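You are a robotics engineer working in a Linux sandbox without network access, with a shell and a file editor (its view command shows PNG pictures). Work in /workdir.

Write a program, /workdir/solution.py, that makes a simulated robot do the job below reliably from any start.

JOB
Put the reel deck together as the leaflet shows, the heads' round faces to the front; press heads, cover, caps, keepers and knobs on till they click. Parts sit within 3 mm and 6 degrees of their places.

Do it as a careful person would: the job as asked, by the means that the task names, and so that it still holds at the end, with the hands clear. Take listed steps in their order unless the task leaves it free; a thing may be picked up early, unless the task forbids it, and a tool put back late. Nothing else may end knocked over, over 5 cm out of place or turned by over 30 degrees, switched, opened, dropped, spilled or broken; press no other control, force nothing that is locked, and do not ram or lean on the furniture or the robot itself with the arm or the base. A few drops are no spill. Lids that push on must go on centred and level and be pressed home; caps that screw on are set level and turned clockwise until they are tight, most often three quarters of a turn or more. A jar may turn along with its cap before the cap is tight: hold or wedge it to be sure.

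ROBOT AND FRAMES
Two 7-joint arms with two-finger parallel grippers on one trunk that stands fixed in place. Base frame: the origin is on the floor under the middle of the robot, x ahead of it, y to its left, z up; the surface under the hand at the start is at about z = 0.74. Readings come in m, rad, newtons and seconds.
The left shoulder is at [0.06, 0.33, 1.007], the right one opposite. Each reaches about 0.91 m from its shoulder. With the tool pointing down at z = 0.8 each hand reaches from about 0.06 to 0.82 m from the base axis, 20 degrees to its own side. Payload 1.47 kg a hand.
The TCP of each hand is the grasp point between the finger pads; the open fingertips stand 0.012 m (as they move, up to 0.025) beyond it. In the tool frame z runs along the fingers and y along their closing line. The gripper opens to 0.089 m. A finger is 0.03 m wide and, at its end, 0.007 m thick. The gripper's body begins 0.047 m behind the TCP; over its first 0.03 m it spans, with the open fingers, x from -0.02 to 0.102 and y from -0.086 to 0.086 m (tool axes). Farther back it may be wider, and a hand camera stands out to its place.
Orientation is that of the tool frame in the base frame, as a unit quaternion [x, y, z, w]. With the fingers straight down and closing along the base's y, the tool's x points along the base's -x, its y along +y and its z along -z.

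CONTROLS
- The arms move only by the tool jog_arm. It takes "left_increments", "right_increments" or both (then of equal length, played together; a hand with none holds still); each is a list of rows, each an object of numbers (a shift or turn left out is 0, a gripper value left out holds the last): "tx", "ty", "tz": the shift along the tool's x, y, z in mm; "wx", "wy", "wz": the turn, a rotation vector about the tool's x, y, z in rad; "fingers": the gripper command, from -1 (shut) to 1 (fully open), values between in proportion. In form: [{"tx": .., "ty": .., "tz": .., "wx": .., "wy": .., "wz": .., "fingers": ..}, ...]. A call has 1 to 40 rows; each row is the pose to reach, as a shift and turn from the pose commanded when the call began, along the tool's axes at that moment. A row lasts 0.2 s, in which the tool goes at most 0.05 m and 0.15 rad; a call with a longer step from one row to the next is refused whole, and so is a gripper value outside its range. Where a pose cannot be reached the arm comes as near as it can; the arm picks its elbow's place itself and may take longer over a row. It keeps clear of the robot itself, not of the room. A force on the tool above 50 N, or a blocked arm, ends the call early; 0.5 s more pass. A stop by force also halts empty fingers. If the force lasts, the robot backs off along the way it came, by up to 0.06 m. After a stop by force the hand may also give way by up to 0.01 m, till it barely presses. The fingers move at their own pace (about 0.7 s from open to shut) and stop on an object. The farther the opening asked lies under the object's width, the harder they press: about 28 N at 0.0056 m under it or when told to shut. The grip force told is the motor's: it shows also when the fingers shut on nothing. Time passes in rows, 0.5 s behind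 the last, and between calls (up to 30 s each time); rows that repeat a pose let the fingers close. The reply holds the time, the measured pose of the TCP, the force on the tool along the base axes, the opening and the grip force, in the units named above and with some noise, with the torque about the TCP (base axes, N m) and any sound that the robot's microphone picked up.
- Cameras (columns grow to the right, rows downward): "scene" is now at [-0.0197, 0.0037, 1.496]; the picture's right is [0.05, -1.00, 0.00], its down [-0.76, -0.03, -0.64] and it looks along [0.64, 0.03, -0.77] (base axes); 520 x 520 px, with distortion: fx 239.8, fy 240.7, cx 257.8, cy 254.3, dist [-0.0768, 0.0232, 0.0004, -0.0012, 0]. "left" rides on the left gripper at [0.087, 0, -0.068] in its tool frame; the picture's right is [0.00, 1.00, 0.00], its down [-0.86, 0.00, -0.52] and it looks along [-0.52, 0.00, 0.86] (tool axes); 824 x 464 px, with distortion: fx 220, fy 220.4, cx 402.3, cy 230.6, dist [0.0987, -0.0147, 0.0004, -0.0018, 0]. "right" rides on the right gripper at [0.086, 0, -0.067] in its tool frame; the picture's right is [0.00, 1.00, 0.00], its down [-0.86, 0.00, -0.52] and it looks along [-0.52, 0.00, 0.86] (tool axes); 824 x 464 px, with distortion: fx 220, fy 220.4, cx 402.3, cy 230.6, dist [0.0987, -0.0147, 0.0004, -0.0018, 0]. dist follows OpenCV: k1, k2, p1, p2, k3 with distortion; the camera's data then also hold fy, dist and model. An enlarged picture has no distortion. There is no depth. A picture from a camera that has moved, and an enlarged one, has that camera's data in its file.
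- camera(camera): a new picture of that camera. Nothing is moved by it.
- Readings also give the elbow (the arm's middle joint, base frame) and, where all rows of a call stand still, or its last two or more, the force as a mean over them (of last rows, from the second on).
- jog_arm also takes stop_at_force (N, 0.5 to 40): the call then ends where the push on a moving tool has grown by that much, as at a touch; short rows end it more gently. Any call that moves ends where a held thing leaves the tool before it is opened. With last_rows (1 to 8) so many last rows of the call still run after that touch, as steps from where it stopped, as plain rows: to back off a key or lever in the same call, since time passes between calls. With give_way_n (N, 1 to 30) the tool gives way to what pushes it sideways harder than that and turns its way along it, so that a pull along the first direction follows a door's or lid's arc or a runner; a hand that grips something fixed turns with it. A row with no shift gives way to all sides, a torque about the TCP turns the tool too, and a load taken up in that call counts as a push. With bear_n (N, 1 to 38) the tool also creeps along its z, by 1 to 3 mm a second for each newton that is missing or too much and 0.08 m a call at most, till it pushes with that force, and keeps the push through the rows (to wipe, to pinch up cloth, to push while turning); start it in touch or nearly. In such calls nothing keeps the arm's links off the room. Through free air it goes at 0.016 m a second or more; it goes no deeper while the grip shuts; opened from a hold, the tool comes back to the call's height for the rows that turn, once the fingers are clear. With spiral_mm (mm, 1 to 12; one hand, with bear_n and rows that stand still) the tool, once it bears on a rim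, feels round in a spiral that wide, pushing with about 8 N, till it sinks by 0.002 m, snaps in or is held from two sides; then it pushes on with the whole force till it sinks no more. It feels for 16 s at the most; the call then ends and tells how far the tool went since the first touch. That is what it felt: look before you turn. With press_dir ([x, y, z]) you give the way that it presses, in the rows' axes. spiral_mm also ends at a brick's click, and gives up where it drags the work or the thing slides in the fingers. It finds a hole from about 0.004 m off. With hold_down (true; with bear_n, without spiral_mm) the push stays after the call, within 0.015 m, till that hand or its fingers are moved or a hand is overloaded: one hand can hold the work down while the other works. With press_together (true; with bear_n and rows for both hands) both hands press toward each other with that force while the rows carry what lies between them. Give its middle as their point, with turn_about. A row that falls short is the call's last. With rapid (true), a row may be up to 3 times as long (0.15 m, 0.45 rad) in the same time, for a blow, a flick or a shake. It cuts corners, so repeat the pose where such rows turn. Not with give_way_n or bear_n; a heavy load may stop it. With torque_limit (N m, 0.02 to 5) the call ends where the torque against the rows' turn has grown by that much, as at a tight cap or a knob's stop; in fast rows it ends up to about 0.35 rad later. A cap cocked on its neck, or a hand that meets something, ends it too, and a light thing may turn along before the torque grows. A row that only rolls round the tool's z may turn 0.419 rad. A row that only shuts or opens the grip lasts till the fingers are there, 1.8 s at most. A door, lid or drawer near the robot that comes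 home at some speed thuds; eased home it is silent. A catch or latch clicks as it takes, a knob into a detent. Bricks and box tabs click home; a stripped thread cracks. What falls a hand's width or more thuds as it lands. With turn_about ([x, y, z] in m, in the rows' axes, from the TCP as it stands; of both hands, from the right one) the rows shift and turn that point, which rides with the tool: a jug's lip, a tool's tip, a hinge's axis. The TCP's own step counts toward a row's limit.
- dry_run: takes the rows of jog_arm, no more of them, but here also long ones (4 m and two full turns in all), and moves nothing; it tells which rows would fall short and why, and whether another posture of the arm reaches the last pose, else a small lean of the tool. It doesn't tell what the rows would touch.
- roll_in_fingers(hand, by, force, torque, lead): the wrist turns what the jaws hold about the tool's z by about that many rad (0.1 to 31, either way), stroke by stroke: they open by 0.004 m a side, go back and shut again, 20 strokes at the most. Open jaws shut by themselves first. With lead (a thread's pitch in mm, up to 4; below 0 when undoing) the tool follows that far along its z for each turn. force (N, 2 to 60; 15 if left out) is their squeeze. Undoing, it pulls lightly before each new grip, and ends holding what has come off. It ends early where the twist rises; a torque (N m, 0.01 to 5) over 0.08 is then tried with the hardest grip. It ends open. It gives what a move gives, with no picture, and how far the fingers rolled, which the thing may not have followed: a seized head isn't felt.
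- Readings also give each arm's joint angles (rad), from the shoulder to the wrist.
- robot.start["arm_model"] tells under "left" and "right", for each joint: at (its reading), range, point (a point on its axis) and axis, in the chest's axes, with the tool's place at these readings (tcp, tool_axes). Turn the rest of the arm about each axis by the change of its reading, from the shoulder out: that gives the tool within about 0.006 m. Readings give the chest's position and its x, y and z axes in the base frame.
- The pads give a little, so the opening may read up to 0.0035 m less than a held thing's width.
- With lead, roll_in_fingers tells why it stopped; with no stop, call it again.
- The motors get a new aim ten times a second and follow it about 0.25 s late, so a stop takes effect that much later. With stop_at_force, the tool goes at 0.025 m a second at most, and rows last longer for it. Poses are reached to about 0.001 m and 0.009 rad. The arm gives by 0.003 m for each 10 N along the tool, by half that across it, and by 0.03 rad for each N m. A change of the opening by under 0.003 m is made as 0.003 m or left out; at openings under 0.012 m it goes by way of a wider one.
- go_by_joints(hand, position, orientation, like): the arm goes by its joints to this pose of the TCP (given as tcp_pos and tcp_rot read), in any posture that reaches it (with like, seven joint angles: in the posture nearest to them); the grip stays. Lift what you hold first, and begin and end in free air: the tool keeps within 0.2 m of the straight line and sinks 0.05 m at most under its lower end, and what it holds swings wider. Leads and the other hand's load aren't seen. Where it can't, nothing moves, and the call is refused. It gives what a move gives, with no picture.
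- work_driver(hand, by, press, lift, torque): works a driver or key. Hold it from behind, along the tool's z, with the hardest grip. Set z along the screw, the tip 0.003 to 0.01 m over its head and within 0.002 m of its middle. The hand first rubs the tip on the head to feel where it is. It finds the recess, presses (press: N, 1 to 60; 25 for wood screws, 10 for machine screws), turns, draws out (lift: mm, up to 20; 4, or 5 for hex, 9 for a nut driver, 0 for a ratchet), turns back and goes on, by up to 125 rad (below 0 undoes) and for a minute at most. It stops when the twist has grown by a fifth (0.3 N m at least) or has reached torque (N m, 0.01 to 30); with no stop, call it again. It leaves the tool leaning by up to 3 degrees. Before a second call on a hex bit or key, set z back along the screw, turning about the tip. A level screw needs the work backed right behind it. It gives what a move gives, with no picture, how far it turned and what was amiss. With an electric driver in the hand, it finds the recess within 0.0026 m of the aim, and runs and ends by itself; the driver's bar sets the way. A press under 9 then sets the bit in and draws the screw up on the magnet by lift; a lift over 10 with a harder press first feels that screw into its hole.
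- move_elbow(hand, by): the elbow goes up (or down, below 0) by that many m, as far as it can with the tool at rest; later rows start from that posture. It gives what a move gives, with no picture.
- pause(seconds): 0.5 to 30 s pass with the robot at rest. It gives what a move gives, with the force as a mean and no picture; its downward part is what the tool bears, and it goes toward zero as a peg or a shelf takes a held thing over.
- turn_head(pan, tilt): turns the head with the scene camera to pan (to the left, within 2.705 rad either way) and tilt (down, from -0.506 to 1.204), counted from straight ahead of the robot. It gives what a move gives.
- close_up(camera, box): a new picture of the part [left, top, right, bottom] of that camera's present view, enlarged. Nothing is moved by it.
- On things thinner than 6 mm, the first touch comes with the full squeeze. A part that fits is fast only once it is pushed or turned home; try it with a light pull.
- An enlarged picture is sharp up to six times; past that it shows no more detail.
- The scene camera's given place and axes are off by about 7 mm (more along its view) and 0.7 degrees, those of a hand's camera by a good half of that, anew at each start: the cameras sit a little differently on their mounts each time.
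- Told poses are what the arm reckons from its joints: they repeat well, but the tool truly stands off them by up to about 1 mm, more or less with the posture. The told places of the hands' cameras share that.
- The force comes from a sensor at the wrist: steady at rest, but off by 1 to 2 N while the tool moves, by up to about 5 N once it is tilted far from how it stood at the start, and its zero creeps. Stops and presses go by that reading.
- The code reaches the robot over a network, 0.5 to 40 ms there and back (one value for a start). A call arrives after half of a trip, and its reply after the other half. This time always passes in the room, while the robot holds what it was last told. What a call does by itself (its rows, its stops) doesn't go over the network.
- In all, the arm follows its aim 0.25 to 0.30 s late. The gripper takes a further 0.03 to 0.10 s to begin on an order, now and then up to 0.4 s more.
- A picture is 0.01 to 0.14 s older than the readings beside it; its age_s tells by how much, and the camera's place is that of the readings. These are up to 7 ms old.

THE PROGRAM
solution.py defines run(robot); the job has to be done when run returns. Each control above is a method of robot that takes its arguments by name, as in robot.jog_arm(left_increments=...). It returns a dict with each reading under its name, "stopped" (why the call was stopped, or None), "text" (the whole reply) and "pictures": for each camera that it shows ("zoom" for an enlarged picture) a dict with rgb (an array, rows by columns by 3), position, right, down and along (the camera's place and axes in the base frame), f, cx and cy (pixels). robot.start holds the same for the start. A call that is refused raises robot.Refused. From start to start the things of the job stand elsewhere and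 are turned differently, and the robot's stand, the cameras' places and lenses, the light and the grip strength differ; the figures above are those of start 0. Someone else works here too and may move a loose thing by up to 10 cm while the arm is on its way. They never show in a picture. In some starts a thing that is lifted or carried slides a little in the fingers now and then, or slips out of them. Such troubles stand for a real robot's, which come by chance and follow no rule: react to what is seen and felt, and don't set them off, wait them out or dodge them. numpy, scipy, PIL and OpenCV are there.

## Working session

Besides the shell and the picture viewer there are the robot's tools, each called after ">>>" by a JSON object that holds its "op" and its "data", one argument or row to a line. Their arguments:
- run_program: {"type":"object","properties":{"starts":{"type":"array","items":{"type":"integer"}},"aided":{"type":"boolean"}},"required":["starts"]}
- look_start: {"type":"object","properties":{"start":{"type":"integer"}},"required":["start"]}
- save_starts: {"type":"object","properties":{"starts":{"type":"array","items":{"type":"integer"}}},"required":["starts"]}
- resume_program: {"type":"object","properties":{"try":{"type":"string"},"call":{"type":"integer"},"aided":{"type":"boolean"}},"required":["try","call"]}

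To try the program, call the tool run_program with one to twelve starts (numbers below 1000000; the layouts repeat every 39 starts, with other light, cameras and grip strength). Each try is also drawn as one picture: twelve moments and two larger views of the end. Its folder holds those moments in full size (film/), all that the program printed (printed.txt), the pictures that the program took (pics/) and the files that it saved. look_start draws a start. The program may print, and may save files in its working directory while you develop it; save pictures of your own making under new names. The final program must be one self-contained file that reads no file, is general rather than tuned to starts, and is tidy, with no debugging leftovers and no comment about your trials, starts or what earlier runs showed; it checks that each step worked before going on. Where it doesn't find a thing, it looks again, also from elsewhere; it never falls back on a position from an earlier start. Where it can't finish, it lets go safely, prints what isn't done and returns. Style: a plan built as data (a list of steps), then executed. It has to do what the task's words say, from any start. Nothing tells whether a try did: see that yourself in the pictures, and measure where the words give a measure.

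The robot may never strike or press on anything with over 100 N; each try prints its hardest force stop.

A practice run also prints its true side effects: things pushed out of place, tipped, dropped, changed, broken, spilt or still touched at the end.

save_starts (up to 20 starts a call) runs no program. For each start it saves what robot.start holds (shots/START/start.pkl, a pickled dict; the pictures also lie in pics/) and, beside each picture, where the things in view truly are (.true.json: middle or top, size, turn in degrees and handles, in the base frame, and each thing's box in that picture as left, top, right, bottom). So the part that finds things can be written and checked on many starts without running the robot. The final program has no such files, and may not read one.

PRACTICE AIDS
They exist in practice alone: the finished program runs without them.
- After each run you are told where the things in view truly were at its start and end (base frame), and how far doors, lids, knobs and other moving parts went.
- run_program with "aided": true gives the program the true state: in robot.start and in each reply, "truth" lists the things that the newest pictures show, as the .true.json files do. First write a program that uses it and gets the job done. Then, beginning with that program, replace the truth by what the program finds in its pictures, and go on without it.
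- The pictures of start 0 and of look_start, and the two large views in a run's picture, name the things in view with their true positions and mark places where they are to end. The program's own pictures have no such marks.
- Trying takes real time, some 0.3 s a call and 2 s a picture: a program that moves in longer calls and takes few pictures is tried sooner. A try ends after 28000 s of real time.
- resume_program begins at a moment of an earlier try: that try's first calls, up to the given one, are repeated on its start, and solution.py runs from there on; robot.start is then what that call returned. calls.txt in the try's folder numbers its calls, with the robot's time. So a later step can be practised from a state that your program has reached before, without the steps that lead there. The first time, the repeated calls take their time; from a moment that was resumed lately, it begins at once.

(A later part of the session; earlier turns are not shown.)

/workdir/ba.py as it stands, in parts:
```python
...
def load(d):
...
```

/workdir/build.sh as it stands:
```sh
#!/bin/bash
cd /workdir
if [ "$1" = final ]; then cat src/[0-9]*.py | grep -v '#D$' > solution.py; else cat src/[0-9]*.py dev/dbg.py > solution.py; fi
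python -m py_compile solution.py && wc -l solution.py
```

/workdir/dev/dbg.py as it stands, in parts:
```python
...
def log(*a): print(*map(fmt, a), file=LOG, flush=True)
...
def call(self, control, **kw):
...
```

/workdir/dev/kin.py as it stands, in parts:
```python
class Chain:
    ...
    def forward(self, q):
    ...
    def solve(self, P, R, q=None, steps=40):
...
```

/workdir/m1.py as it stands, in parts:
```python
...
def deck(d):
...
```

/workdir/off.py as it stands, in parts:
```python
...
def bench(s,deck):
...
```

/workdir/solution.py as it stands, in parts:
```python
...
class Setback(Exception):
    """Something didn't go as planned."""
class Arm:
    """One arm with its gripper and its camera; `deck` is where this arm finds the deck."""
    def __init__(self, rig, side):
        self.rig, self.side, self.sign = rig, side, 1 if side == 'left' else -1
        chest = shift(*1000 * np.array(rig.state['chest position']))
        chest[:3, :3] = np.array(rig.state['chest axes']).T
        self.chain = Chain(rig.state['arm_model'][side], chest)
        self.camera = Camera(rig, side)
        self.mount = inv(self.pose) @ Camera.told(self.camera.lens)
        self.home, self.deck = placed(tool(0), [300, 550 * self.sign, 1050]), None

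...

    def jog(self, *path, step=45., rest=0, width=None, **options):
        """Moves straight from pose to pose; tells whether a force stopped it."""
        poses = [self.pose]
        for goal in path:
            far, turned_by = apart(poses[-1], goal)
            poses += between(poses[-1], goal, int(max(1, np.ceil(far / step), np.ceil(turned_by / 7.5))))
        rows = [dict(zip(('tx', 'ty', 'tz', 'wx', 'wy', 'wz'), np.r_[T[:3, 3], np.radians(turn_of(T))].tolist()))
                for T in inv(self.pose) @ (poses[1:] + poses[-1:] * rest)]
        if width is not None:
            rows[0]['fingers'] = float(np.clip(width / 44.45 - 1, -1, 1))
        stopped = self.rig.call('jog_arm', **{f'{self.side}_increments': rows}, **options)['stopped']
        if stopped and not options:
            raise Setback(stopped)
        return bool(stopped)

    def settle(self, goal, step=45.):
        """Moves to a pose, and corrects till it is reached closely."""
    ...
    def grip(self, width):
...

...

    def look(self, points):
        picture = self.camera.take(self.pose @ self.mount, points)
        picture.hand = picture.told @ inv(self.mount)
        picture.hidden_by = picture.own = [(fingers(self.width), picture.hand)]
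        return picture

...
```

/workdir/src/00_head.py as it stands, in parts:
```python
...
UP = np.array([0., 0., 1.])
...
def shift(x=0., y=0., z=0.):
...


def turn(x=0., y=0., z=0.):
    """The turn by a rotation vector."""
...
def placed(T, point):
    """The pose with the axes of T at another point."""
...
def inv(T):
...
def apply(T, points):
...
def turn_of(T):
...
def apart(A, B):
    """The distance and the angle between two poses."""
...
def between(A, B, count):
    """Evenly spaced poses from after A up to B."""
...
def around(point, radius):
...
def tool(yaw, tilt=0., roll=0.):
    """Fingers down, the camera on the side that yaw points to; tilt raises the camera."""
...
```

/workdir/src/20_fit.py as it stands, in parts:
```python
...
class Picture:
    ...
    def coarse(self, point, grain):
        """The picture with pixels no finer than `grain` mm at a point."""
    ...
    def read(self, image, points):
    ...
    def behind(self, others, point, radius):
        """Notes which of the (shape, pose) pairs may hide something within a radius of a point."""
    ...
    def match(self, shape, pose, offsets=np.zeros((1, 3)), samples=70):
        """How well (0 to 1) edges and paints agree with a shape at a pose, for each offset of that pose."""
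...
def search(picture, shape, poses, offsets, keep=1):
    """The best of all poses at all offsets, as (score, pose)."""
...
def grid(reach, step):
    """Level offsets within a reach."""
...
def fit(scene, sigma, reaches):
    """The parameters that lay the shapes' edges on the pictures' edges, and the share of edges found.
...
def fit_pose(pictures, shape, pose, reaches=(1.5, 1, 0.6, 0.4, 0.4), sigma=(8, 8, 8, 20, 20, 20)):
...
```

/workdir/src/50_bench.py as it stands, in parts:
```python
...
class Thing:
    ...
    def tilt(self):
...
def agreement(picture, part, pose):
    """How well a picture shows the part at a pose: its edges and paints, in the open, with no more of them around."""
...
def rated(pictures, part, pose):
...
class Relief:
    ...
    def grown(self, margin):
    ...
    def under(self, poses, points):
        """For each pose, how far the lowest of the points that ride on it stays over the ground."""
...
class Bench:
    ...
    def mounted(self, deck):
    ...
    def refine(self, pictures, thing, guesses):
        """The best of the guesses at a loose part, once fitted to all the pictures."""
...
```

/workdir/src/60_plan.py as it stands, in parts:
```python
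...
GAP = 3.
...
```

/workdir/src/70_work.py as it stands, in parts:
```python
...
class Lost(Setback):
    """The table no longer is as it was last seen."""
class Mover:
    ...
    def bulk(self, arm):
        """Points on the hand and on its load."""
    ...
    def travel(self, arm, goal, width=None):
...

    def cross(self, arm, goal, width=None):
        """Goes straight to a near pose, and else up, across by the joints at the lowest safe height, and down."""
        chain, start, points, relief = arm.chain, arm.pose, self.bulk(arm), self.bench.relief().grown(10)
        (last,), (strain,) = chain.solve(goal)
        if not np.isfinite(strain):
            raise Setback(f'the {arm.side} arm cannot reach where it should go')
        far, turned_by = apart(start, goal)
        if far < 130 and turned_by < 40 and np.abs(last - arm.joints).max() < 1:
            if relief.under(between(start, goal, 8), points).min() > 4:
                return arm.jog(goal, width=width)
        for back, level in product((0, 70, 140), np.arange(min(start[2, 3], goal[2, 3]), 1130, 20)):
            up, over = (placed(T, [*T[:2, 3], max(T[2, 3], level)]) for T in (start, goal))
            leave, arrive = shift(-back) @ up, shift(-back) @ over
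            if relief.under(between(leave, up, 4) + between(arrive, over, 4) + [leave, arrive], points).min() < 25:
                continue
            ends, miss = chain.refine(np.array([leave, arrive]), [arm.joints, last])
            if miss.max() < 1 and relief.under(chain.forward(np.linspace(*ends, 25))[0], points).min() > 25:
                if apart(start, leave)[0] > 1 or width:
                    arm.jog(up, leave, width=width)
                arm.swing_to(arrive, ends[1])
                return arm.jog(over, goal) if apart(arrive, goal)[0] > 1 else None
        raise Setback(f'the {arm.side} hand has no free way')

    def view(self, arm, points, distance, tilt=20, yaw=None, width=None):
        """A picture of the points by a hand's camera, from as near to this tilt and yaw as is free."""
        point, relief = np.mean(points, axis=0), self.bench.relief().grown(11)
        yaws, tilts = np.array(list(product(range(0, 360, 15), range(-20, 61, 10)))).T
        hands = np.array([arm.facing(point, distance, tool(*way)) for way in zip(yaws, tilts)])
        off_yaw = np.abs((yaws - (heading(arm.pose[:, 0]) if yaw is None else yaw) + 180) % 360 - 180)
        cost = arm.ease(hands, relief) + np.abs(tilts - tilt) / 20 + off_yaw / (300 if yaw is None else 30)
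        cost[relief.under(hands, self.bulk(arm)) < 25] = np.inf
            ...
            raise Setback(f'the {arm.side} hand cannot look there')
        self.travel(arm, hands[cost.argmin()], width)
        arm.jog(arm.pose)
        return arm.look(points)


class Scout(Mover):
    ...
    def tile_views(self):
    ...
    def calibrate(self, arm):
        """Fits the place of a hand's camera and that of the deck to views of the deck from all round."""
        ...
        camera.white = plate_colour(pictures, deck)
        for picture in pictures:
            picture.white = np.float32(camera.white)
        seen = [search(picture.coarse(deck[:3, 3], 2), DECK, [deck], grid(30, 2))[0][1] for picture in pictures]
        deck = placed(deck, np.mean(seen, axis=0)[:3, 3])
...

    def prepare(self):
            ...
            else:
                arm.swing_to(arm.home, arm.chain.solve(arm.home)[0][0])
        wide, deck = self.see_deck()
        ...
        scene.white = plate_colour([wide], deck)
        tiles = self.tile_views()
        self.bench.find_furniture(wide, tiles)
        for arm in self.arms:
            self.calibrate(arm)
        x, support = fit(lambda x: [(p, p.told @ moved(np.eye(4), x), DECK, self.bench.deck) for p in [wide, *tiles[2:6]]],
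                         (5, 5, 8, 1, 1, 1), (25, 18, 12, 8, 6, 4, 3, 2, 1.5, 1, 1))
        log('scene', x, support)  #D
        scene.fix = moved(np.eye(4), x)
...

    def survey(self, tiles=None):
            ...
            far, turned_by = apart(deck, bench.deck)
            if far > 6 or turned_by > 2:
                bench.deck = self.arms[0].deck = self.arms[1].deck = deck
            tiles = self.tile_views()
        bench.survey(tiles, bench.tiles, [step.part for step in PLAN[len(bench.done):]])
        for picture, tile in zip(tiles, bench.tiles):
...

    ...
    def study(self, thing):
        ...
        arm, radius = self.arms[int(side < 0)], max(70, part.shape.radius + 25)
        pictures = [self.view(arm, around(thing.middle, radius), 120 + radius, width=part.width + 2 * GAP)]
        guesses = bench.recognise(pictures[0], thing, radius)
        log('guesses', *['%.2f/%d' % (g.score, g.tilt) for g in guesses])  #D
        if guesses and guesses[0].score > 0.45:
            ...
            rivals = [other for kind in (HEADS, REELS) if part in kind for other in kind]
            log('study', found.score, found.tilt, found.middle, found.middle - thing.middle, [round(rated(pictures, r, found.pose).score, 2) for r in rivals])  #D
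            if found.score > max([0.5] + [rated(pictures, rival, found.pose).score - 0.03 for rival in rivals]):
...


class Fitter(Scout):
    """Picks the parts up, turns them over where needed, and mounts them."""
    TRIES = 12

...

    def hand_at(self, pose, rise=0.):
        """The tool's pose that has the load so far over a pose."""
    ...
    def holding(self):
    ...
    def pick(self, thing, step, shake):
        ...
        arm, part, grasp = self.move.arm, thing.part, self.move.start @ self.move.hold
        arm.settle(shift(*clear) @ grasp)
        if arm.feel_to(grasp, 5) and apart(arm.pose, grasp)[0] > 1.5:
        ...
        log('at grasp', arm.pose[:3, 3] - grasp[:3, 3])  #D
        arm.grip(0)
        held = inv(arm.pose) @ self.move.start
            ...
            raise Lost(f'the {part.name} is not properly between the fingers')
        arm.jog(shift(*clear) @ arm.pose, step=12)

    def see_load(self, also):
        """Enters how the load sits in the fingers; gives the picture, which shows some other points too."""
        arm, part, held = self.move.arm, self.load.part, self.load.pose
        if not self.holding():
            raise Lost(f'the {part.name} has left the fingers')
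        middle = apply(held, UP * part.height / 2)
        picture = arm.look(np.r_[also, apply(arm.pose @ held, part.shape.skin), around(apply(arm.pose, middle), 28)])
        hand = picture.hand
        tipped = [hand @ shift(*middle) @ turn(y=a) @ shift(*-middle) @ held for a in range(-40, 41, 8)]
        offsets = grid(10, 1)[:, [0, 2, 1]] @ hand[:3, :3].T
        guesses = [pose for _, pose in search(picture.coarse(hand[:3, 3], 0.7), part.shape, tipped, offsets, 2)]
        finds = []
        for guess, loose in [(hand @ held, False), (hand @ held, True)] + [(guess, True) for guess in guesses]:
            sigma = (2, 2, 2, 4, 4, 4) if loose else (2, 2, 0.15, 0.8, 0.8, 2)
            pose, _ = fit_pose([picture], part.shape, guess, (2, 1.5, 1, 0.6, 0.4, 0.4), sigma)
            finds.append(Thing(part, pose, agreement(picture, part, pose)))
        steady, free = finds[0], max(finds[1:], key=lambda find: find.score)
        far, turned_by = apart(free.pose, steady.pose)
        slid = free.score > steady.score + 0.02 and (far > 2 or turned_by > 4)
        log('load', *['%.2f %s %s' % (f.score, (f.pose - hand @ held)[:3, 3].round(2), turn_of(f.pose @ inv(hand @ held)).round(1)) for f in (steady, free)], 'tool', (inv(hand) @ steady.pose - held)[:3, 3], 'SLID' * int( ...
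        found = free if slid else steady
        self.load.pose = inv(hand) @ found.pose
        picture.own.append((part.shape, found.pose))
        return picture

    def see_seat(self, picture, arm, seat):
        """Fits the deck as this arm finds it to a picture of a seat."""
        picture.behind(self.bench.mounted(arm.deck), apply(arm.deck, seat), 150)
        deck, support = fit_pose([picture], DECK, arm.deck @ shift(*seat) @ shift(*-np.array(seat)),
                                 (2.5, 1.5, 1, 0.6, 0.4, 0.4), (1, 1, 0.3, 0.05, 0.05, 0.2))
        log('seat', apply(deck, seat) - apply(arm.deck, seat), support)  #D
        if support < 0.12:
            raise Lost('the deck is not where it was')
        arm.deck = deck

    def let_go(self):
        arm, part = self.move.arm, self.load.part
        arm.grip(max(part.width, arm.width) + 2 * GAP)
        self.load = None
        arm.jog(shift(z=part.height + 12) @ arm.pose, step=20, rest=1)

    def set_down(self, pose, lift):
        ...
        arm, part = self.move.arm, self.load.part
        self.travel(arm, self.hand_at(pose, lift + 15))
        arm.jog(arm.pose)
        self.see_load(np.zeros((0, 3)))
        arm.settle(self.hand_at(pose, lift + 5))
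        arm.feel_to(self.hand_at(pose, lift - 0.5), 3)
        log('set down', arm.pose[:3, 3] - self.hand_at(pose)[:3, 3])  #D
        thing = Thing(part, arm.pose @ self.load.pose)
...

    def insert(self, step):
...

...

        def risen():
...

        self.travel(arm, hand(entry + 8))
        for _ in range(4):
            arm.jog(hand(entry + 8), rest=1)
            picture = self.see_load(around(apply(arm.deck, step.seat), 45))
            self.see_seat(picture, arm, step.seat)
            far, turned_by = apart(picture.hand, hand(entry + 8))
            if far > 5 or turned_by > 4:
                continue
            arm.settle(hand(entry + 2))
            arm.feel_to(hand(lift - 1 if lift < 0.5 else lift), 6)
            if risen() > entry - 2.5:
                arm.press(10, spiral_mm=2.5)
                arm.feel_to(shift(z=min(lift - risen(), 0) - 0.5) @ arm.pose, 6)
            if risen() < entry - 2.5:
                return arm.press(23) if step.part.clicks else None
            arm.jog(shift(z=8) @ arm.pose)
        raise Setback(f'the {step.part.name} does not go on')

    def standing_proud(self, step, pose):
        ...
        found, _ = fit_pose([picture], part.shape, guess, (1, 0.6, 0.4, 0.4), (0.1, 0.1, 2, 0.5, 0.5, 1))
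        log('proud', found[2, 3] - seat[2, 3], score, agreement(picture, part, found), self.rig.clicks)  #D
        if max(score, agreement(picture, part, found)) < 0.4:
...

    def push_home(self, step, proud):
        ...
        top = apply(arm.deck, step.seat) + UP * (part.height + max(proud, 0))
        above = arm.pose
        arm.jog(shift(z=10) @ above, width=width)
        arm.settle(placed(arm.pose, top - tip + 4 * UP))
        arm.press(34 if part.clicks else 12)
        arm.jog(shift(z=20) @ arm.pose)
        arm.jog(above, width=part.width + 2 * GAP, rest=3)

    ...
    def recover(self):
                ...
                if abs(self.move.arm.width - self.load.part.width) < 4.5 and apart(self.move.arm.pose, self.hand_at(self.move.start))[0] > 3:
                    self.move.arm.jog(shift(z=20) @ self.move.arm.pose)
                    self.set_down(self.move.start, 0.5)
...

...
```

```bash
cd /workdir; grep -m1 -o 'out of reach.*' runs/011_start2/log.txt; python - <<'E'
import re
def sub(f,a,b):
    s=open(f).read(); assert s.count(a)==1,(f,a,s.count(a)); open(f,'w').write(s.replace(a,b))
def cut(f,a,b,new):
    s=open(f).read(); i=s.index(a); j=s.index(b,i); open(f,'w').write(s[:i]+new+s[j:])
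f='src/40_arm.py'
sub(f,"self.home, self.deck = placed(tool(0), [300, 550 * self.sign, 1050]), None","self.home, self.aim, self.deck = placed(tool(0), [300, 550 * self.sign, 1050]), self.pose, None")
cut(f,"    def jog(self","    def look(self",'''    def is_at(self, goal, tolerance=1.5):
        return max(apart(self.pose, goal)) < tolerance

    def command(self, control, goal, **arguments):
        """Orders a move and keeps track of the pose commanded; tells why the move was stopped, if it was."""
        stopped = self.rig.call(control, **arguments)['stopped']
        self.aim = goal if self.is_at(goal, 1.2) and not stopped and 'bear_n' not in arguments else self.pose
        return stopped

    def jog(self, *path, step=45., rest=0, width=None, **options):
        """Moves straight from pose to pose; tells whether a force stopped it."""
        poses = [self.aim]
        for goal in path:
            far, turned_by = apart(poses[-1], goal)
            poses += between(poses[-1], goal, int(max(1, np.ceil(far / step), np.ceil(turned_by / 7.5))))
        poses = (poses[1:] or poses) + poses[-1:] * rest
        for some in np.array_split(poses, 1 + len(poses) // 40):
            rows = [dict(zip(('tx', 'ty', 'tz', 'wx', 'wy', 'wz'), np.r_[T[:3, 3], np.radians(turn_of(T))].tolist()))
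                    for T in inv(self.aim) @ some]
            if width is not None:
                rows[0]['fingers'] = float(np.clip(width / 44.45 - 1, -1, 1))
            stopped = self.command('jog_arm', some[-1], **{f'{self.side}_increments': rows}, **options)
            if stopped and not options:
                raise Setback(stopped)
            if stopped:
                return True
        return False

    def reach(self, goal):
        self.jog(goal, rest=1)
        if not self.is_at(goal, 2):
            raise Setback(f'the {self.side} hand does not get to its place')

    def feel_to(self, goal, force):
        """Moves slowly to a pose; tells whether it touched something on the way."""
        return self.jog(goal, step=4, rest=1, stop_at_force=force)

    def press(self, force, **options):
        """Bears straight down."""
        self.jog(rest=4, bear_n=force, press_dir=(-self.aim[2, :3]).tolist(), **options)

    def swing_to(self, joints, legs=1):
        """Goes by the joints to a posture; in more and shorter legs where the robot finds no way."""
        for posture in np.linspace(self.joints, joints, legs + 1)[1:]:
            goal = self.chain.forward(posture[None])[0][0]
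            try:
                stopped = self.command('go_by_joints', goal, hand=self.side, like=posture.tolist(),
                                       position=(goal[:3, 3] / 1000).tolist(),
                                       orientation=Rotation.from_matrix(goal[:3, :3]).as_quat().tolist())
            except Setback:
                if legs > 3:
                    raise
                return self.swing_to(joints, legs + 1)
            if stopped:
                raise Setback(stopped)

''')
sub(f,'''    def look(self, points):
''','''    def look(self, points):
        self.jog()
''')
f='src/70_work.py'
cut(f,"    def cross(self","    def view(self",'''    def cross(self, arm, goal, width=None):
        """Goes straight to a near pose, and else up, across by the joints at the lowest safe height, and down."""
        chain, start, points, relief = arm.chain, arm.aim, self.bulk(arm), self.bench.relief().grown(10)
        (last,), (strain,) = chain.solve(goal)
        if not np.isfinite(strain):
            raise Setback(f'the {arm.side} arm cannot reach where it should go')
        far, turned_by = apart(start, goal)
        if far < 130 and turned_by < 40 and np.abs(last - arm.joints).max() < 1:
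            if relief.under(between(start, goal, 8), points).min() > 4:
                return arm.jog(goal, width=width)
        up, over = (shift(z=max(0, 8 - relief.under([T], points)[0])) @ T for T in (start, goal))
        for back, level in product((0, 70, 140), np.arange(min(up[2, 3], over[2, 3]), 1130, 15)):
            leave, arrive = (shift(-back, 0, max(0, level - T[2, 3])) @ T for T in (up, over))
            if relief.under(between(up, leave, 6) + between(over, arrive, 6), points).min() < 6:
                continue
            ends, miss = chain.refine(np.array([leave, arrive]), [arm.joints, last])
            if miss.max() < 1 and ends[:, 3].min() > 0.5:
                if relief.under(chain.forward(np.linspace(*ends, 25))[0], points).min() > 20:
                    if apart(start, leave)[0] > 1 or width:
                        arm.jog(up, leave, width=width)
                    arm.swing_to(ends[1])
                    return arm.jog(over, goal) if apart(arrive, goal)[0] > 1 else None
        raise Setback(f'the {arm.side} hand has no free way')

''')
sub(f,'''        self.travel(arm, hands[cost.argmin()], width)
        arm.jog(arm.pose)
''','''        self.travel(arm, hands[cost.argmin()], width)
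''')
sub(f,"arm.swing_to(arm.home, arm.chain.solve(arm.home)[0][0])","arm.swing_to(arm.chain.solve(arm.home)[0][0])")
sub(f,'''        for picture in pictures:
            picture.white = np.float32(camera.white)
''','''        for picture in pictures:
            picture.behind(self.bench.mounted(deck), deck[:3, 3], 200).white = np.float32(camera.white)
''')
sub(f,'''            if far > 6 or turned_by > 2:
                bench.deck = self.arms[0].deck = self.arms[1].deck = deck
            tiles = self.tile_views()
''','''            tiles = self.tile_views()
            if far > 15 or turned_by > 4:
                bench.deck, self.arms[0].deck, self.arms[1].deck = deck, None, None
            for arm in self.arms:
                if arm.deck is None:
                    self.calibrate(arm)
''')
sub(f,'''part.width + 2 * GAP)
            arm.jog(arm.pose)
''','''part.width + 2 * GAP)
''')
sub(f,"arm.settle(shift(*clear) @ grasp)","arm.reach(shift(*clear) @ grasp)")
sub(f,"arm.grip(0)","arm.jog(width=0)")
sub(f,"arm.jog(shift(*clear) @ arm.pose, step=12)","arm.jog(shift(*clear) @ arm.aim, step=12)")
cut(f,"    def see_load(self","    def see_seat(self",'''    def see_load(self, also):
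        """Enters how the load sits in the fingers; gives the picture, which shows some other points too."""
        arm, part, held = self.move.arm, self.load.part, self.load.pose
        middle = apply(held, UP * part.height / 2)
        picture = arm.look(np.r_[also, apply(arm.pose @ held, part.shape.skin), around(apply(arm.pose, middle), 28)])
        if not self.holding():
            raise Lost(f'the {part.name} has left the fingers')
        hand, reaches = picture.hand, (2, 1.5, 1, 0.6, 0.4, 0.4)

        def slid(pose, x):
            return hand @ shift(*middle + x[:3]) @ turn(y=x[3]) @ shift(*-middle) @ inv(hand) @ pose

        tipped = [slid(hand @ held, [0, 0, 0, a]) for a in range(-24, 25, 6)]
        offsets = grid(10, 1)[:, [0, 2, 1]] @ hand[:3, :3].T
        guesses = [pose for _, pose in search(picture.coarse(hand[:3, 3], 0.7), part.shape, tipped, offsets, 3)]
        poses = [fit_pose([picture], part.shape, hand @ held, reaches, (2, 2, 0.15, 0.8, 0.8, 2))[0]]
        for guess in [hand @ held] + guesses:
            x, _ = fit(lambda x: [(picture, picture.pose, part.shape, slid(guess, x))], (1.5, 0.7, 1.5, 3), reaches)
            poses.append(slid(guess, x))
        gains = [agreement(picture, part, pose) - np.dot(apart(pose, poses[0]), (0.006, 0.003)) for pose in poses]
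        gains[0] += 0.12
        log('load', *['%.2f%s%d' % (g, (inv(hand) @ T @ shift(z=part.height / 2) - held @ shift(z=part.height / 2))[:3, 3].round(1).tolist(), turn_of(inv(hand) @ T @ inv(held))[1]) for g, T in zip(gains, poses)], 'SLID' * int(np.argmax(gains) > 0), truth(self.rig, part, poses[np.argmax(gains)]))  #D
        self.load.pose = inv(hand) @ poses[np.argmax(gains)]
        picture.own.append((part.shape, hand @ self.load.pose))
        return picture

''')
sub(f,"arm.deck @ shift(*seat) @ shift(*-np.array(seat)),\n                                 (2.5","arm.deck, (2.5")
sub(f,'''        if support < 0.12:
            raise Lost('the deck is not where it was')
''','''        if support < 0.12:
            arm.deck = None
            raise Lost('the deck is not where it was')
''')
sub(f,"arm.grip(max(part.width, arm.width) + 2 * GAP)","arm.jog(width=max(part.width, arm.width) + 2 * GAP)")
sub(f,"arm.jog(shift(z=part.height + 12) @ arm.pose, step=20, rest=1)","arm.jog(shift(z=part.height + 12) @ arm.aim, step=20)")
sub(f,'''        self.travel(arm, self.hand_at(pose, lift + 15))
        arm.jog(arm.pose)
        self.see_load(np.zeros((0, 3)))
        arm.settle(self.hand_at(pose, lift + 5))
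        arm.feel_to(self.hand_at(pose, lift - 0.5), 3)
''','''        self.travel(arm, self.hand_at(pose, lift + 18))
        arm.feel_to(self.hand_at(pose, lift - 0.5), 3)
        if not self.holding():
            raise Lost(f'the {part.name} has left the fingers')
''')
sub(f,'''        self.travel(arm, hand(entry + 8))
        for _ in range(4):
            arm.jog(hand(entry + 8), rest=1)
''','''        self.travel(arm, hand(entry + 12))
        for _ in range(4):
''')
sub(f,'''            far, turned_by = apart(picture.hand, hand(entry + 8))
            if far > 5 or turned_by > 4:
                continue
            arm.settle(hand(entry + 2))
''','''            if not arm.is_at(hand(entry + 12), 5):
                arm.reach(hand(entry + 12))
                continue
            arm.reach(hand(entry + 4))
''')
sub(f,"arm.feel_to(shift(z=min(lift - risen(), 0) - 0.5) @ arm.pose, 6)","arm.feel_to(shift(z=min(lift - risen(), 0) - 0.5) @ arm.aim, 6)")
sub(f,"arm.jog(shift(z=8) @ arm.pose)\n","arm.jog(shift(z=12) @ arm.aim)\n")
sub(f,"above = arm.pose","above = arm.aim")
sub(f,"arm.settle(placed(arm.pose, top - tip + 4 * UP))","arm.reach(placed(above, top - tip + 4 * UP))")
sub(f,"arm.jog(shift(z=20) @ arm.pose)\n        arm.jog(above","arm.jog(shift(z=20) @ arm.aim)\n        arm.jog(above")
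sub(f,"self.move.arm.jog(shift(z=20) @ self.move.arm.pose)","self.move.arm.jog(shift(z=20) @ self.move.arm.aim)")
sub(f,"[round(rated(pictures, r, found.pose).score, 2) for r in rivals])","np.array([rated(pictures, r, found.pose).score for r in rivals]), truth(self.rig, part, found.pose))")
sub(f,"log('proud', found[2, 3] - seat[2, 3], score, agreement(picture, part, found), self.rig.clicks)","log('proud', found[2, 3] - seat[2, 3], score, agreement(picture, part, found), self.rig.clicks, truth(self.rig, part, seat))")
open('dev/dbg.py','a').write('''
def truth(rig, part, pose):
    mid = apply(pose, UP * part.height / 2)
    c = [t for t in rig.state.get('truth') or [] if t['name'].split(' ')[:2] == part.name.split(' ')[:2]]
    if not c: return ''
    t = min(c, key=lambda t: np.linalg.norm(np.array(t['centre']) * 1000 - mid))
    return 'TRUE%s t%s' % ((np.array(t['centre']) * 1000 - mid).round(1).tolist(), t.get('tilt'))
''')
E
python -c "
import json,glob
d=json.load(open(glob.glob('shots/2/pics/*scene.true.json')[0] if glob.glob('shots/2/pics/*scene.true.json') else glob.glob('shots/2/*true.json')[0])); print(str(d)[:900])"; grep -n 'settle\|\.grip(' src/*; ./build.sh
```

```text
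out of reach, approached as far as the arm can: row 3 (row 3: the arm is stretched; short by 0.032 
{'time_s': 0.0, 'things': [{'name': 'reel deck', 'centre': [0.71, -0.05, 0.792], 'size': [0.3, 0.22, 0.105], 'yaw': -90.0, 'tilt': 0, 'foot_top_z': [0.74, 0.845], 'box': [229, 212, 302, 255]}, {'name': 'reel platter', 'centre': [0.753, 0.183, 0.755], 'size': [0.052, 0.052, 0.012], 'yaw': -126.0, 'tilt': 0, 'foot_top_z': [0.749, 0.761], 'box': [214, 225, 219, 233]}, {'name': 'full reel', 'centre': [0.738, 0.356, 0.76], 'size': [0.127, 0.127, 0.023], 'yaw': 85.0, 'tilt': 0, 'foot_top_z': [0.749, 0.772], 'box': [161, 230, 190, 241]}, {'name': 'guide roller', 'centre': [0.557, 0.314, 0.756], 'size': [0.022, 0.022, 0.014], 'yaw': 8.0, 'tilt': 0, 'foot_top_z': [0.749, 0.763], 'box': [173, 260, 179, 267]}, {'name': 'reel platter', 'centre': [0.752, -0.251, 0.755], 'size': [0.052, 0.052, 0.012], 'yaw': 20.0, 'tilt': 0, 'foot_top_z': [0.749, 0.761]}, {'name': 'empty reel', 'centre': [0.741, -0.42
1637 solution.py
```

```bash
cd /workdir; sed -i 's/    TRIES = 12/    TRIES = 7/' src/70_work.py; ./build.sh
```

```text
1637 solution.py
```

>>> {"op": "run_program", "data": {
  "starts": [0,1,2,3],
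  "aided": true
}}

```text
start 0: the program ran to its end; ended at 1172 s after 758 calls; force stops 0; side effects: none; picture: runs/013_start0/film.png
truly, at the start (base frame, m): reel deck middle [0.591, 0.015, 0.792], turned -90.0 degrees; reel platter middle [0.656, 0.218, 0.755], turned -180.0 degrees; full reel middle [0.645, 0.369, 0.76], turned -92.0 degrees; guide roller middle [0.487, 0.416, 0.756], turned -67.0 degrees; reel platter middle [0.686, -0.222, 0.755], turned -90.0 degrees; empty reel middle [0.652, -0.357, 0.76], turned -90.0 degrees; guide roller middle [0.639, 0.458, 0.752], turned 14.0 degrees; pinch roller middle [0.478, 0.231, 0.756], turned -172.0 degrees; reel keeper middle [0.591, 0.27, 0.758], turned -86.0 degrees; black knob middle [0.514, 0.295, 0.758], turned 144.0 degrees; reel keeper middle [0.57, -0.187, 0.758], turned 86.0 degrees; black knob middle [0.436, 0.452, 0.758], turned -9.0 degrees; roller cap middle [0.499, 0.332, 0.755], turned -12.0 degrees; roller cap middle [0.526, 0.383, 0.755], turned -85.0 degrees; roller cap middle [0.524, 0.449, 0.755], turned -3.0 degrees; erase head middle [0.534, -0.384, 0.758], turned -173.0 degrees
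truly, at the end (base frame, m): reel deck middle [0.591, 0.015, 0.792], turned -90.0 degrees; reel platter middle [0.634, 0.09, 0.803], turned -59.0 degrees; full reel middle [0.634, 0.09, 0.82], turned 178.0 degrees; guide roller middle [0.547, 0.139, 0.814], turned -86.0 degrees; reel platter middle [0.632, -0.06, 0.803], turned -176.0 degrees; empty reel middle [0.632, -0.06, 0.82], turned -127.0 degrees; guide roller middle [0.545, -0.109, 0.814], turned -8.0 degrees; pinch roller middle [0.508, -0.072, 0.814], turned 159.0 degrees; reel keeper middle [0.634, 0.09, 0.843], turned -62.0 degrees; black knob middle [0.502, 0.14, 0.807], turned 141.0 degrees; reel keeper middle [0.633, -0.06, 0.843], turned -94.0 degrees; black knob middle [0.509, -0.098, 0.806], turned -27.0 degrees; roller cap middle [0.508, -0.072, 0.828], turned -28.0 degrees; roller cap middle [0.547, 0.14, 0.828], turned -96.0 degrees; roller cap middle [0.545, -0.108, 0.828], turned 31.0 degrees; erase head middle [0.533, 0.052, 0.81], turned -91.0 degrees
Stopped: the deck is not to be seen. Not mounted: black knob.

start 1: the program ran to its end; ended at 1109 s after 835 calls; force stops 0; side effects: none; picture: runs/013_start1/film.png
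truly, at the start (base frame, m): reel deck middle [0.609, 0.109, 0.792], turned -95.0 degrees; reel platter middle [0.813, 0.348, 0.746], turned 160.0 degrees; full reel middle [0.65, 0.465, 0.76], turned -90.0 degrees; guide roller middle [0.55, 0.537, 0.756], turned -166.0 degrees; reel platter middle [0.693, -0.111, 0.755], turned -45.0 degrees; empty reel middle [0.65, -0.265, 0.76], turned -90.0 degrees; guide roller middle [0.46, 0.516, 0.756], turned 96.0 degrees; pinch roller middle [0.581, 0.369, 0.756], turned -133.0 degrees; reel keeper middle [0.495, 0.445, 0.758], turned -159.0 degrees; black knob middle [0.505, 0.557, 0.754], turned -27.0 degrees; reel keeper middle [0.412, -0.173, 0.758], turned 28.0 degrees; black knob middle [0.548, 0.481, 0.758], turned -145.0 degrees; roller cap middle [0.502, 0.325, 0.755], turned -145.0 degrees; roller cap middle [0.539, 0.431, 0.755], turned 171.0 degrees; roller cap middle [0.44, 0.324, 0.755], turned 66.0 degrees; erase head middle [0.53, -0.245, 0.765], turned -90.0 degrees
truly, at the end (base frame, m): reel deck middle [0.609, 0.109, 0.792], turned -95.0 degrees; reel platter middle [0.658, 0.18, 0.803], turned -13.0 degrees; full reel middle [0.657, 0.18, 0.82], turned 39.0 degrees; guide roller middle [0.574, 0.236, 0.814], turned -52.0 degrees; reel platter middle [0.645, 0.03, 0.803], turned -15.0 degrees; empty reel middle [0.644, 0.03, 0.82], turned -101.0 degrees; guide roller middle [0.553, -0.011, 0.814], turned -160.0 degrees; pinch roller middle [0.518, 0.028, 0.814], turned 26.0 degrees; reel keeper middle [0.657, 0.18, 0.843], turned -40.0 degrees; black knob middle [0.508, -0.012, 0.807], turned -53.0 degrees; reel keeper middle [0.644, 0.03, 0.843], turned -63.0 degrees; black knob middle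 [0.53, 0.24, 0.807], turned -28.0 degrees; roller cap middle [0.519, 0.028, 0.828], turned -110.0 degrees; roller cap middle [0.553, -0.011, 0.828], turned -13.0 degrees; roller cap middle [0.575, 0.236, 0.828], turned -131.0 degrees; erase head middle [0.554, 0.15, 0.81], turned -95.0 degrees
Stopped: the black knob is not where it was seen. Not mounted: black knob.

start 2: the program ran to its end; ended at 1051 s after 783 calls; force stops 0; side effects: none; picture: runs/013_start2/film.png
truly, at the start (base frame, m): reel deck middle [0.71, -0.05, 0.792], turned -90.0 degrees; reel platter middle [0.753, 0.183, 0.755], turned -126.0 degrees; full reel middle [0.738, 0.356, 0.76], turned 85.0 degrees; guide roller middle [0.557, 0.314, 0.756], turned 8.0 degrees; reel platter middle [0.752, -0.251, 0.755], turned 20.0 degrees; empty reel middle [0.741, -0.42, 0.76], turned -88.0 degrees; guide roller middle [0.621, 0.148, 0.756], turned -105.0 degrees; pinch roller middle [0.606, 0.261, 0.756], turned -93.0 degrees; reel keeper middle [0.608, 0.362, 0.758], turned -87.0 degrees; black knob middle [0.549, 0.271, 0.758], turned -58.0 degrees; reel keeper middle [0.691, -0.282, 0.758], turned -88.0 degrees; black knob middle [0.535, 0.438, 0.749], turned -147.0 degrees; roller cap middle [0.567, 0.353, 0.755], turned -91.0 degrees; roller cap middle [0.647, 0.278, 0.755], turned 89.0 degrees; roller cap middle [0.656, 0.17, 0.755], turned -16.0 degrees; erase head middle [0.62, -0.46, 0.758], turned 105.0 degrees
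truly, at the end (base frame, m): reel deck middle [0.71, -0.05, 0.792], turned -90.0 degrees; reel platter middle [0.752, 0.025, 0.803], turned -138.0 degrees; full reel middle [0.752, 0.025, 0.82], turned 54.0 degrees; guide roller middle [0.665, -0.174, 0.814], turned -103.0 degrees; reel platter middle [0.752, -0.125, 0.803], turned 90.0 degrees; empty reel middle [0.752, -0.125, 0.82], turned -66.0 degrees; guide roller middle [0.665, 0.074, 0.814], turned 128.0 degrees; pinch roller middle [0.627, -0.138, 0.814], turned 112.0 degrees; reel keeper middle [0.752, -0.125, 0.843], turned 5.0 degrees; black knob middle [0.62, 0.074, 0.807], turned -105.0 degrees; reel keeper middle [0.752, 0.025, 0.843], turned -179.0 degrees; black knob middle [0.624, -0.164, 0.806], turned 175.0 degrees; roller cap middle [0.665, -0.174, 0.828], turned -15.0 degrees; roller cap middle [0.665, 0.074, 0.828], turned -46.0 degrees; roller cap middle [0.627, -0.138, 0.828], turned 53.0 degrees; erase head middle [0.652, -0.014, 0.81], turned -90.0 degrees
Stopped: the black knob is not where it was seen. Not mounted: black knob.

start 3: the program ran to its end; ended at 696 s after 467 calls; force stops 0; side effects: none; picture: runs/013_start3/film.png
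truly, at the start (base frame, m): reel deck middle [0.702, -0.114, 0.792], turned -92.0 degrees; reel platter middle [0.771, 0.106, 0.755], turned 154.0 degrees; full reel middle [0.771, 0.253, 0.76], turned -51.0 degrees; guide roller middle [0.603, 0.112, 0.756], turned -61.0 degrees; reel platter middle [0.781, -0.33, 0.755], turned -88.0 degrees; empty reel middle [0.75, -0.467, 0.76], turned -88.0 degrees; guide roller middle [0.591, 0.205, 0.756], turned -23.0 degrees; pinch roller middle [0.545, 0.171, 0.756], turned -105.0 degrees; reel keeper middle [0.568, 0.263, 0.758], turned -134.0 degrees; black knob middle [0.63, 0.399, 0.749], turned -117.0 degrees; reel keeper middle [0.655, -0.438, 0.758], turned 177.0 degrees; black knob middle [0.654, 0.192, 0.758], turned -175.0 degrees; roller cap middle [0.594, 0.307, 0.755], turned 28.0 degrees; roller cap middle [0.599, 0.17, 0.755], turned -6.0 degrees; roller cap middle [0.631, 0.325, 0.755], turned 18.0 degrees; erase head middle [0.635, -0.509, 0.758], turned -168.0 degrees
truly, at the end (base frame, m): reel deck middle [0.702, -0.114, 0.792], turned -92.0 degrees; reel platter middle [0.771, 0.106, 0.755], turned 154.0 degrees; full reel middle [0.771, 0.253, 0.76], turned -51.0 degrees; guide roller middle [0.662, 0.012, 0.814], turned -10.0 degrees; reel platter middle [0.781, -0.33, 0.755], turned -88.0 degrees; empty reel middle [0.75, -0.467, 0.76], turned -88.0 degrees; guide roller middle [0.651, -0.236, 0.814], turned 168.0 degrees; pinch roller middle [0.615, -0.198, 0.814], turned 157.0 degrees; reel keeper middle [0.568, 0.263, 0.758], turned -134.0 degrees; black knob middle [0.63, 0.399, 0.749], turned -117.0 degrees; reel keeper middle [0.655, -0.438, 0.758], turned 177.0 degrees; black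 knob middle [0.654, 0.192, 0.758], turned -175.0 degrees; roller cap middle [0.594, 0.307, 0.755], turned 28.0 degrees; roller cap middle [0.599, 0.17, 0.755], turned -6.0 degrees; roller cap middle [0.631, 0.325, 0.755], turned 18.0 degrees; erase head middle [0.646, -0.075, 0.81], turned -93.0 degrees
Stopped: the guide roller is not where it was seen. Not mounted: guide roller, roller cap, roller cap, roller cap, reel platter, reel platter, full reel, empty reel, reel keeper, reel keeper, black knob, black knob.
```

```bash
cd /workdir; cat > dig.py <<'E'
import sys,re
def dig(f,full=False):
    out=[];line=''
    for l in open(f):
        l=l.rstrip('\n')
        if l.startswith('====='): out.append(line); line=' '.join(l.split()[1:3])[:9]+':'
        elif l.startswith('plan'):
            m=re.match(r'plan (\w)\w+ \(.* (y\S+ t\S+)\) -> \(.* (y\S+ t\S+)\).*cost (\S+) (\w+)',l); line+=' P%s[%s>%s]%s'%(m[1],m[2].split()[1],m[3].split()[1],'' if m[5]=='True' else 'stop')
        elif l.startswith('SETBACK'): line+=' !!'+l[8:60]+'!!'
        elif l.startswith('load'): line+=' L'+l.split()[1][:4]+(' SLID' if 'SLID' in l else '')
        elif l.startswith('proud'): a=l.split(); line+=' pr%s/%s'%(a[1],a[3])
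        elif l.startswith('   #'):
            if 'spiral=' in l: line+=' SPIRAL'
            if 'bear_n=34' in l or 'bear_n=12' in l: line+=' PUSH'
            if 'heard' in l: line+=' <'+l.split('heard:')[1].split('|')[0].strip()[:12]+'>'
            if 'out of reach' in l: line+=' OOR'
        elif l.startswith('foot'): line+=' f%s'%l.split(',')[-1].strip(' ]')
        elif 'REFUSED' in l: line+=' ref'
        elif l.startswith('survey'): line+=' S'
    out.append(line); return out
for d in sys.argv[1:]:
    print('##',d); print('\n'.join(dig(d+'/log.txt')))
E
python dig.py runs/013_start{0,1,2,3}
```

```text
## runs/013_start0
 S
erase hea: Pr[t-29>t59]stop ref Pr[t0>t0] L0.75 f7.74 SPIRAL <snap> f1.64 f1.64 pr0.30/0.51
record he: Pr[t-27>t59]stop Pr[t-28>t59]stop !!there is no way to take the record head to its place!! S Pr[t-28>t59]stop !!there is no way to take the record head to its place!! S !!there is no way to take the record head to its place!! S !!there is no way to take the record head to its place!! S Pr[t-29>t59]stop Pr[t-36>t50]stop ref Pr[t30>t30] ref L0.42 f5.43 f5.43 <snap> pr2.38/0.52 PUSH pr2.69/0.50 PUSH pr0.72/0.49
play head: Pr[t0>t0] L0.79 f5.8 SPIRAL f3.4 f3.4 <snap> pr-0.88/0.56
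head cove: Pr[t0>t0] L0.88 f-0.3 f-0.3 pr0.93/0.76 PUSH <snap> pr-0.33/0.73
pinch rol: Pl[t0>t0] L0.70 f-0.16 f-0.16 pr0.04/0.69
guide rol: Pl[t0>t0] L0.63 f0.12 f0.12 pr-0.38/0.38
guide rol: Pl[t-34>t0] L0.62 f-0.04 f-0.04 pr0.32/0.47
roller ca: Pl[t0>t0] L0.57 f1.64 f1.64 <snap> pr0.31/0.66
roller ca: Pl[t0>t0] L0.55 f1.5 f1.5 <snap> pr0.13/0.42
roller ca: Pl[t0>t0] L0.43 f1.2 f1.2 <snap> pr0.53/0.52
reel plat: Pl[t0>t0] L0.76 f0.94 f0.94 pr0.16/0.50
reel plat: Pr[t0>t0] L0.86 f-0.67 f-0.67 pr-0.03/0.49
full reel: Pl[t0>t0] L0.76 f0.56 f0.56 pr0.04/0.71
empty ree: Pr[t0>t0] L0.81 f-0.39 f-0.39 pr-0.17/0.67
reel keep: Pl[t0>t0] L0.75 f11.38 SPIRAL f1.78 f1.88 <snap> pr0.48/0.84
reel keep: Pr[t3>t0] L0.70 f1.15 f1.15 <snap> pr0.09/0.82
black kno: Pl[t0>t0] L0.73 f12.11 SPIRAL f1.81 f1.81 <snap> pr0.04/0.86
black kno: Pl[t0>t0] L0.68 f12.53 SPIRAL f8.93 f8.93 pr-1.73/0.31 !!the black knob is not on its seat!! !!the deck is not to be seen!! !!the deck is not to be seen!! !!the deck is not to be seen!! !!the deck is not to be seen!! !!the deck is not to be seen!! !!the deck is not to be seen!!
## runs/013_start1
 S
erase hea: Pr[t0>t0] L0.77 f8.2 SPIRAL f2.3 f2.3 <snap> pr1.21/0.53
record he: Pr[t0>t0] L0.72 f7.43 SPIRAL f3.63 f3.63 <snap> pr0.97/0.50
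play head: Pr[t0>t0] L0.85 f6.84 SPIRAL <snap> f-0.36 f-0.36 pr1.15/0.51
head cove: Pr[t0>t0] L0.77 f-0.99 f-0.99 pr-0.57/0.76 PUSH <snap> pr-0.02/0.77
pinch rol: Pl[t0>t0] L0.73 f0.16 f0.16 pr0.23/0.72
guide rol: Pl[t0>t0] L0.69 f0.29 f0.29 pr0.46/0.37
guide rol: Pl[t0>t0] L0.67 f23.27 SPIRAL f0.27 f0.27 pr-0.21/0.32
roller ca: Pl[t0>t0] L0.39 f1.57 f1.57 <snap> pr0.21/0.59
roller ca: Pl[t0>t0] L0.60 f8.86 SPIRAL <snap> f0.26 f0.26 pr-1.74/0.40
roller ca: Pl[t0>t0] L0.49 f1.46 f1.46 <snap> pr0.33/0.60
reel plat: Pl[t-19>t-20] L0.78 f49.14 SPIRAL f1.24 f1.24 pr-0.52/0.49
reel plat: Pr[t0>t0] L0.75 f0.25 f0.25 pr0.37/0.49
full reel: Pl[t0>t0] L0.73 f8.15 f8.15 pr-0.55/0.64
empty ree: Pr[t0>t0] L0.83 !!the deck is not where it was!! S Pr[t0>t0] Pr[t0>t0] L0.70 f0.5 f0.5 pr0.14/0.49
reel keep: Pl[t0>t0] L0.73 f2.1 f2.1 <snap> pr0.01/0.81
reel keep: Pr[t0>t0] L0.69 f1.57 f1.57 <snap> pr0.10/0.72
black kno: Pl[t0>t0] L0.77 f11.28 SPIRAL f1.28 f1.18 <snap> pr0.01/0.88
black kno: Pl[t-30>t0] L0.70 f12.73 SPIRAL f1.53 f1.53 <snap> pr5.15/0.50 PUSH pr5.31/0.50 PUSH pr5.67/0.51 PUSH pr5.27/0.52 PUSH !!the black knob does not go home!! S !!the black knob is not where it was seen!! S !!the black knob is not where it was seen!! S !!the black knob is not where it was seen!! S S !!the black knob is not where it was seen!! S S !!the black knob is not where it was seen!! S S !!the black knob is not where it was seen!!
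## runs/013_start2
 S
erase hea: Pr[t-31>t59]stop ref Pr[t0>t0] L0.75 f8.14 SPIRAL f4.74 f4.74 <snap> pr0.80/0.52
record he: Pr[t0>t0] L0.67 f8.52 SPIRAL f5.52 f5.52 L0.74 f9.52 SPIRAL f5.12 f4.02 <snap> pr0.50/0.50
play head: Pr[t0>t0] L0.83 f6.23 SPIRAL f3.33 f3.23 <snap> pr-0.24/0.52
head cove: Pr[t0>t0] L0.82 f0.55 f0.55 pr1.07/0.77 PUSH <snap> pr-0.21/0.79
pinch rol: Pl[t-9>t-9] L0.80 f-0.47 f-0.47 pr-0.72/0.80
guide rol: Pl[t0>t0] L0.72 f20.83 SPIRAL f-0.57 f-0.57 pr-0.68/0.38
guide rol: Pl[t20>t19] !!stopped in row 4 (left hand): the held thing left th!! S Pl[t19>t19] L0.34 f-0.14 f-0.14 pr-0.97/0.36
roller ca: Pl[t-20>t-19] L0.60 f0.8 f0.8 <snap> pr0.06/0.62
roller ca: Pl[t0>t0] L0.61 f0.14 f0.14 <snap> pr-0.01/0.45
roller ca: Pl[t19>t19] !!the roller cap is not where it was seen!! S Pl[t20>t19] L0.68 f0.51 f0.51 <snap> pr-0.57/0.48
reel plat: Pl[t20>t19] L0.73 f0.14 f0.14 pr1.12/0.51
reel plat: Pr[t10>t9] L0.73 f1.26 f1.26 pr0.10/0.51
full reel: Pl[t19>t19] L0.76 f-0.04 f-0.04 pr0.83/0.65
empty ree: Pr[t10>t9] L0.74 f0.73 f0.73 pr-0.08/0.69
reel keep: Pr[t20>t19] L0.70 f2.07 f2.07 <snap> pr-0.39/0.78
reel keep: Pl[t30>t29] L0.85 f1.29 f1.29 <snap> pr-0.52/0.78
black kno: Pl[t0>t0] L0.77 f0.39 f0.39 <snap> pr-0.41/0.87
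black kno: Pl[t59>t-19]stop Pr[t59>t-30] ref ref ref L0.69 f12.04 SPIRAL f6.94 f6.54 pr11.84/0.33 PUSH pr2.92/0.33 PUSH pr11.96/0.33 PUSH pr10.23/0.31 !!the black knob is not on its seat!! S !!the black knob is not where it was seen!! S !!the black knob is not where it was seen!! S !!the black knob is not where it was seen!! S S !!the black knob is not where it was seen!! S S !!the black knob is not where it was seen!!
## runs/013_start3
 S
erase hea: Pr[t-28>t59]stop Pr[t0>t0] L0.73 f7.64 SPIRAL f4.24 f4.24 <snap> pr0.69/0.52
record he: Pr[t0>t0] L0.63 f8.37 SPIRAL f4.07 f3.77 <snap> pr1.11/0.49
play head: Pr[t0>t0] L0.79 f6.01 SPIRAL f2.81 <snap> f0.61 pr1.35/0.51
head cove: Pr[t0>t0] L0.82 f9.96 SPIRAL f-1.04 f-1.04 pr0.83/0.84 PUSH <snap> pr-0.32/0.81
pinch rol: Pr[t1>t9] Pr[t0>t0] L0.76 f21.95 SPIRAL f-0.85 f-0.85 pr-0.05/0.74
guide rol: Pl[t0>t0] L0.60 f0.05 f0.05 pr-0.34/0.35
guide rol: Pl[t30>t29] L0.35 f23.35 SPIRAL f0.25 f0.25 pr6.99/0.27 PUSH pr6.63/0.28 PUSH pr6.97/0.29 PUSH pr7.16/0.28 PUSH !!the guide roller does not go home!! S !!the guide roller is not where it was seen!! S !!the guide roller is not where it was seen!! S !!the guide roller is not where it was seen!! S !!the guide roller is not where it was seen!! S S !!the guide roller is not where it was seen!! S S !!the guide roller is not where it was seen!!
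```

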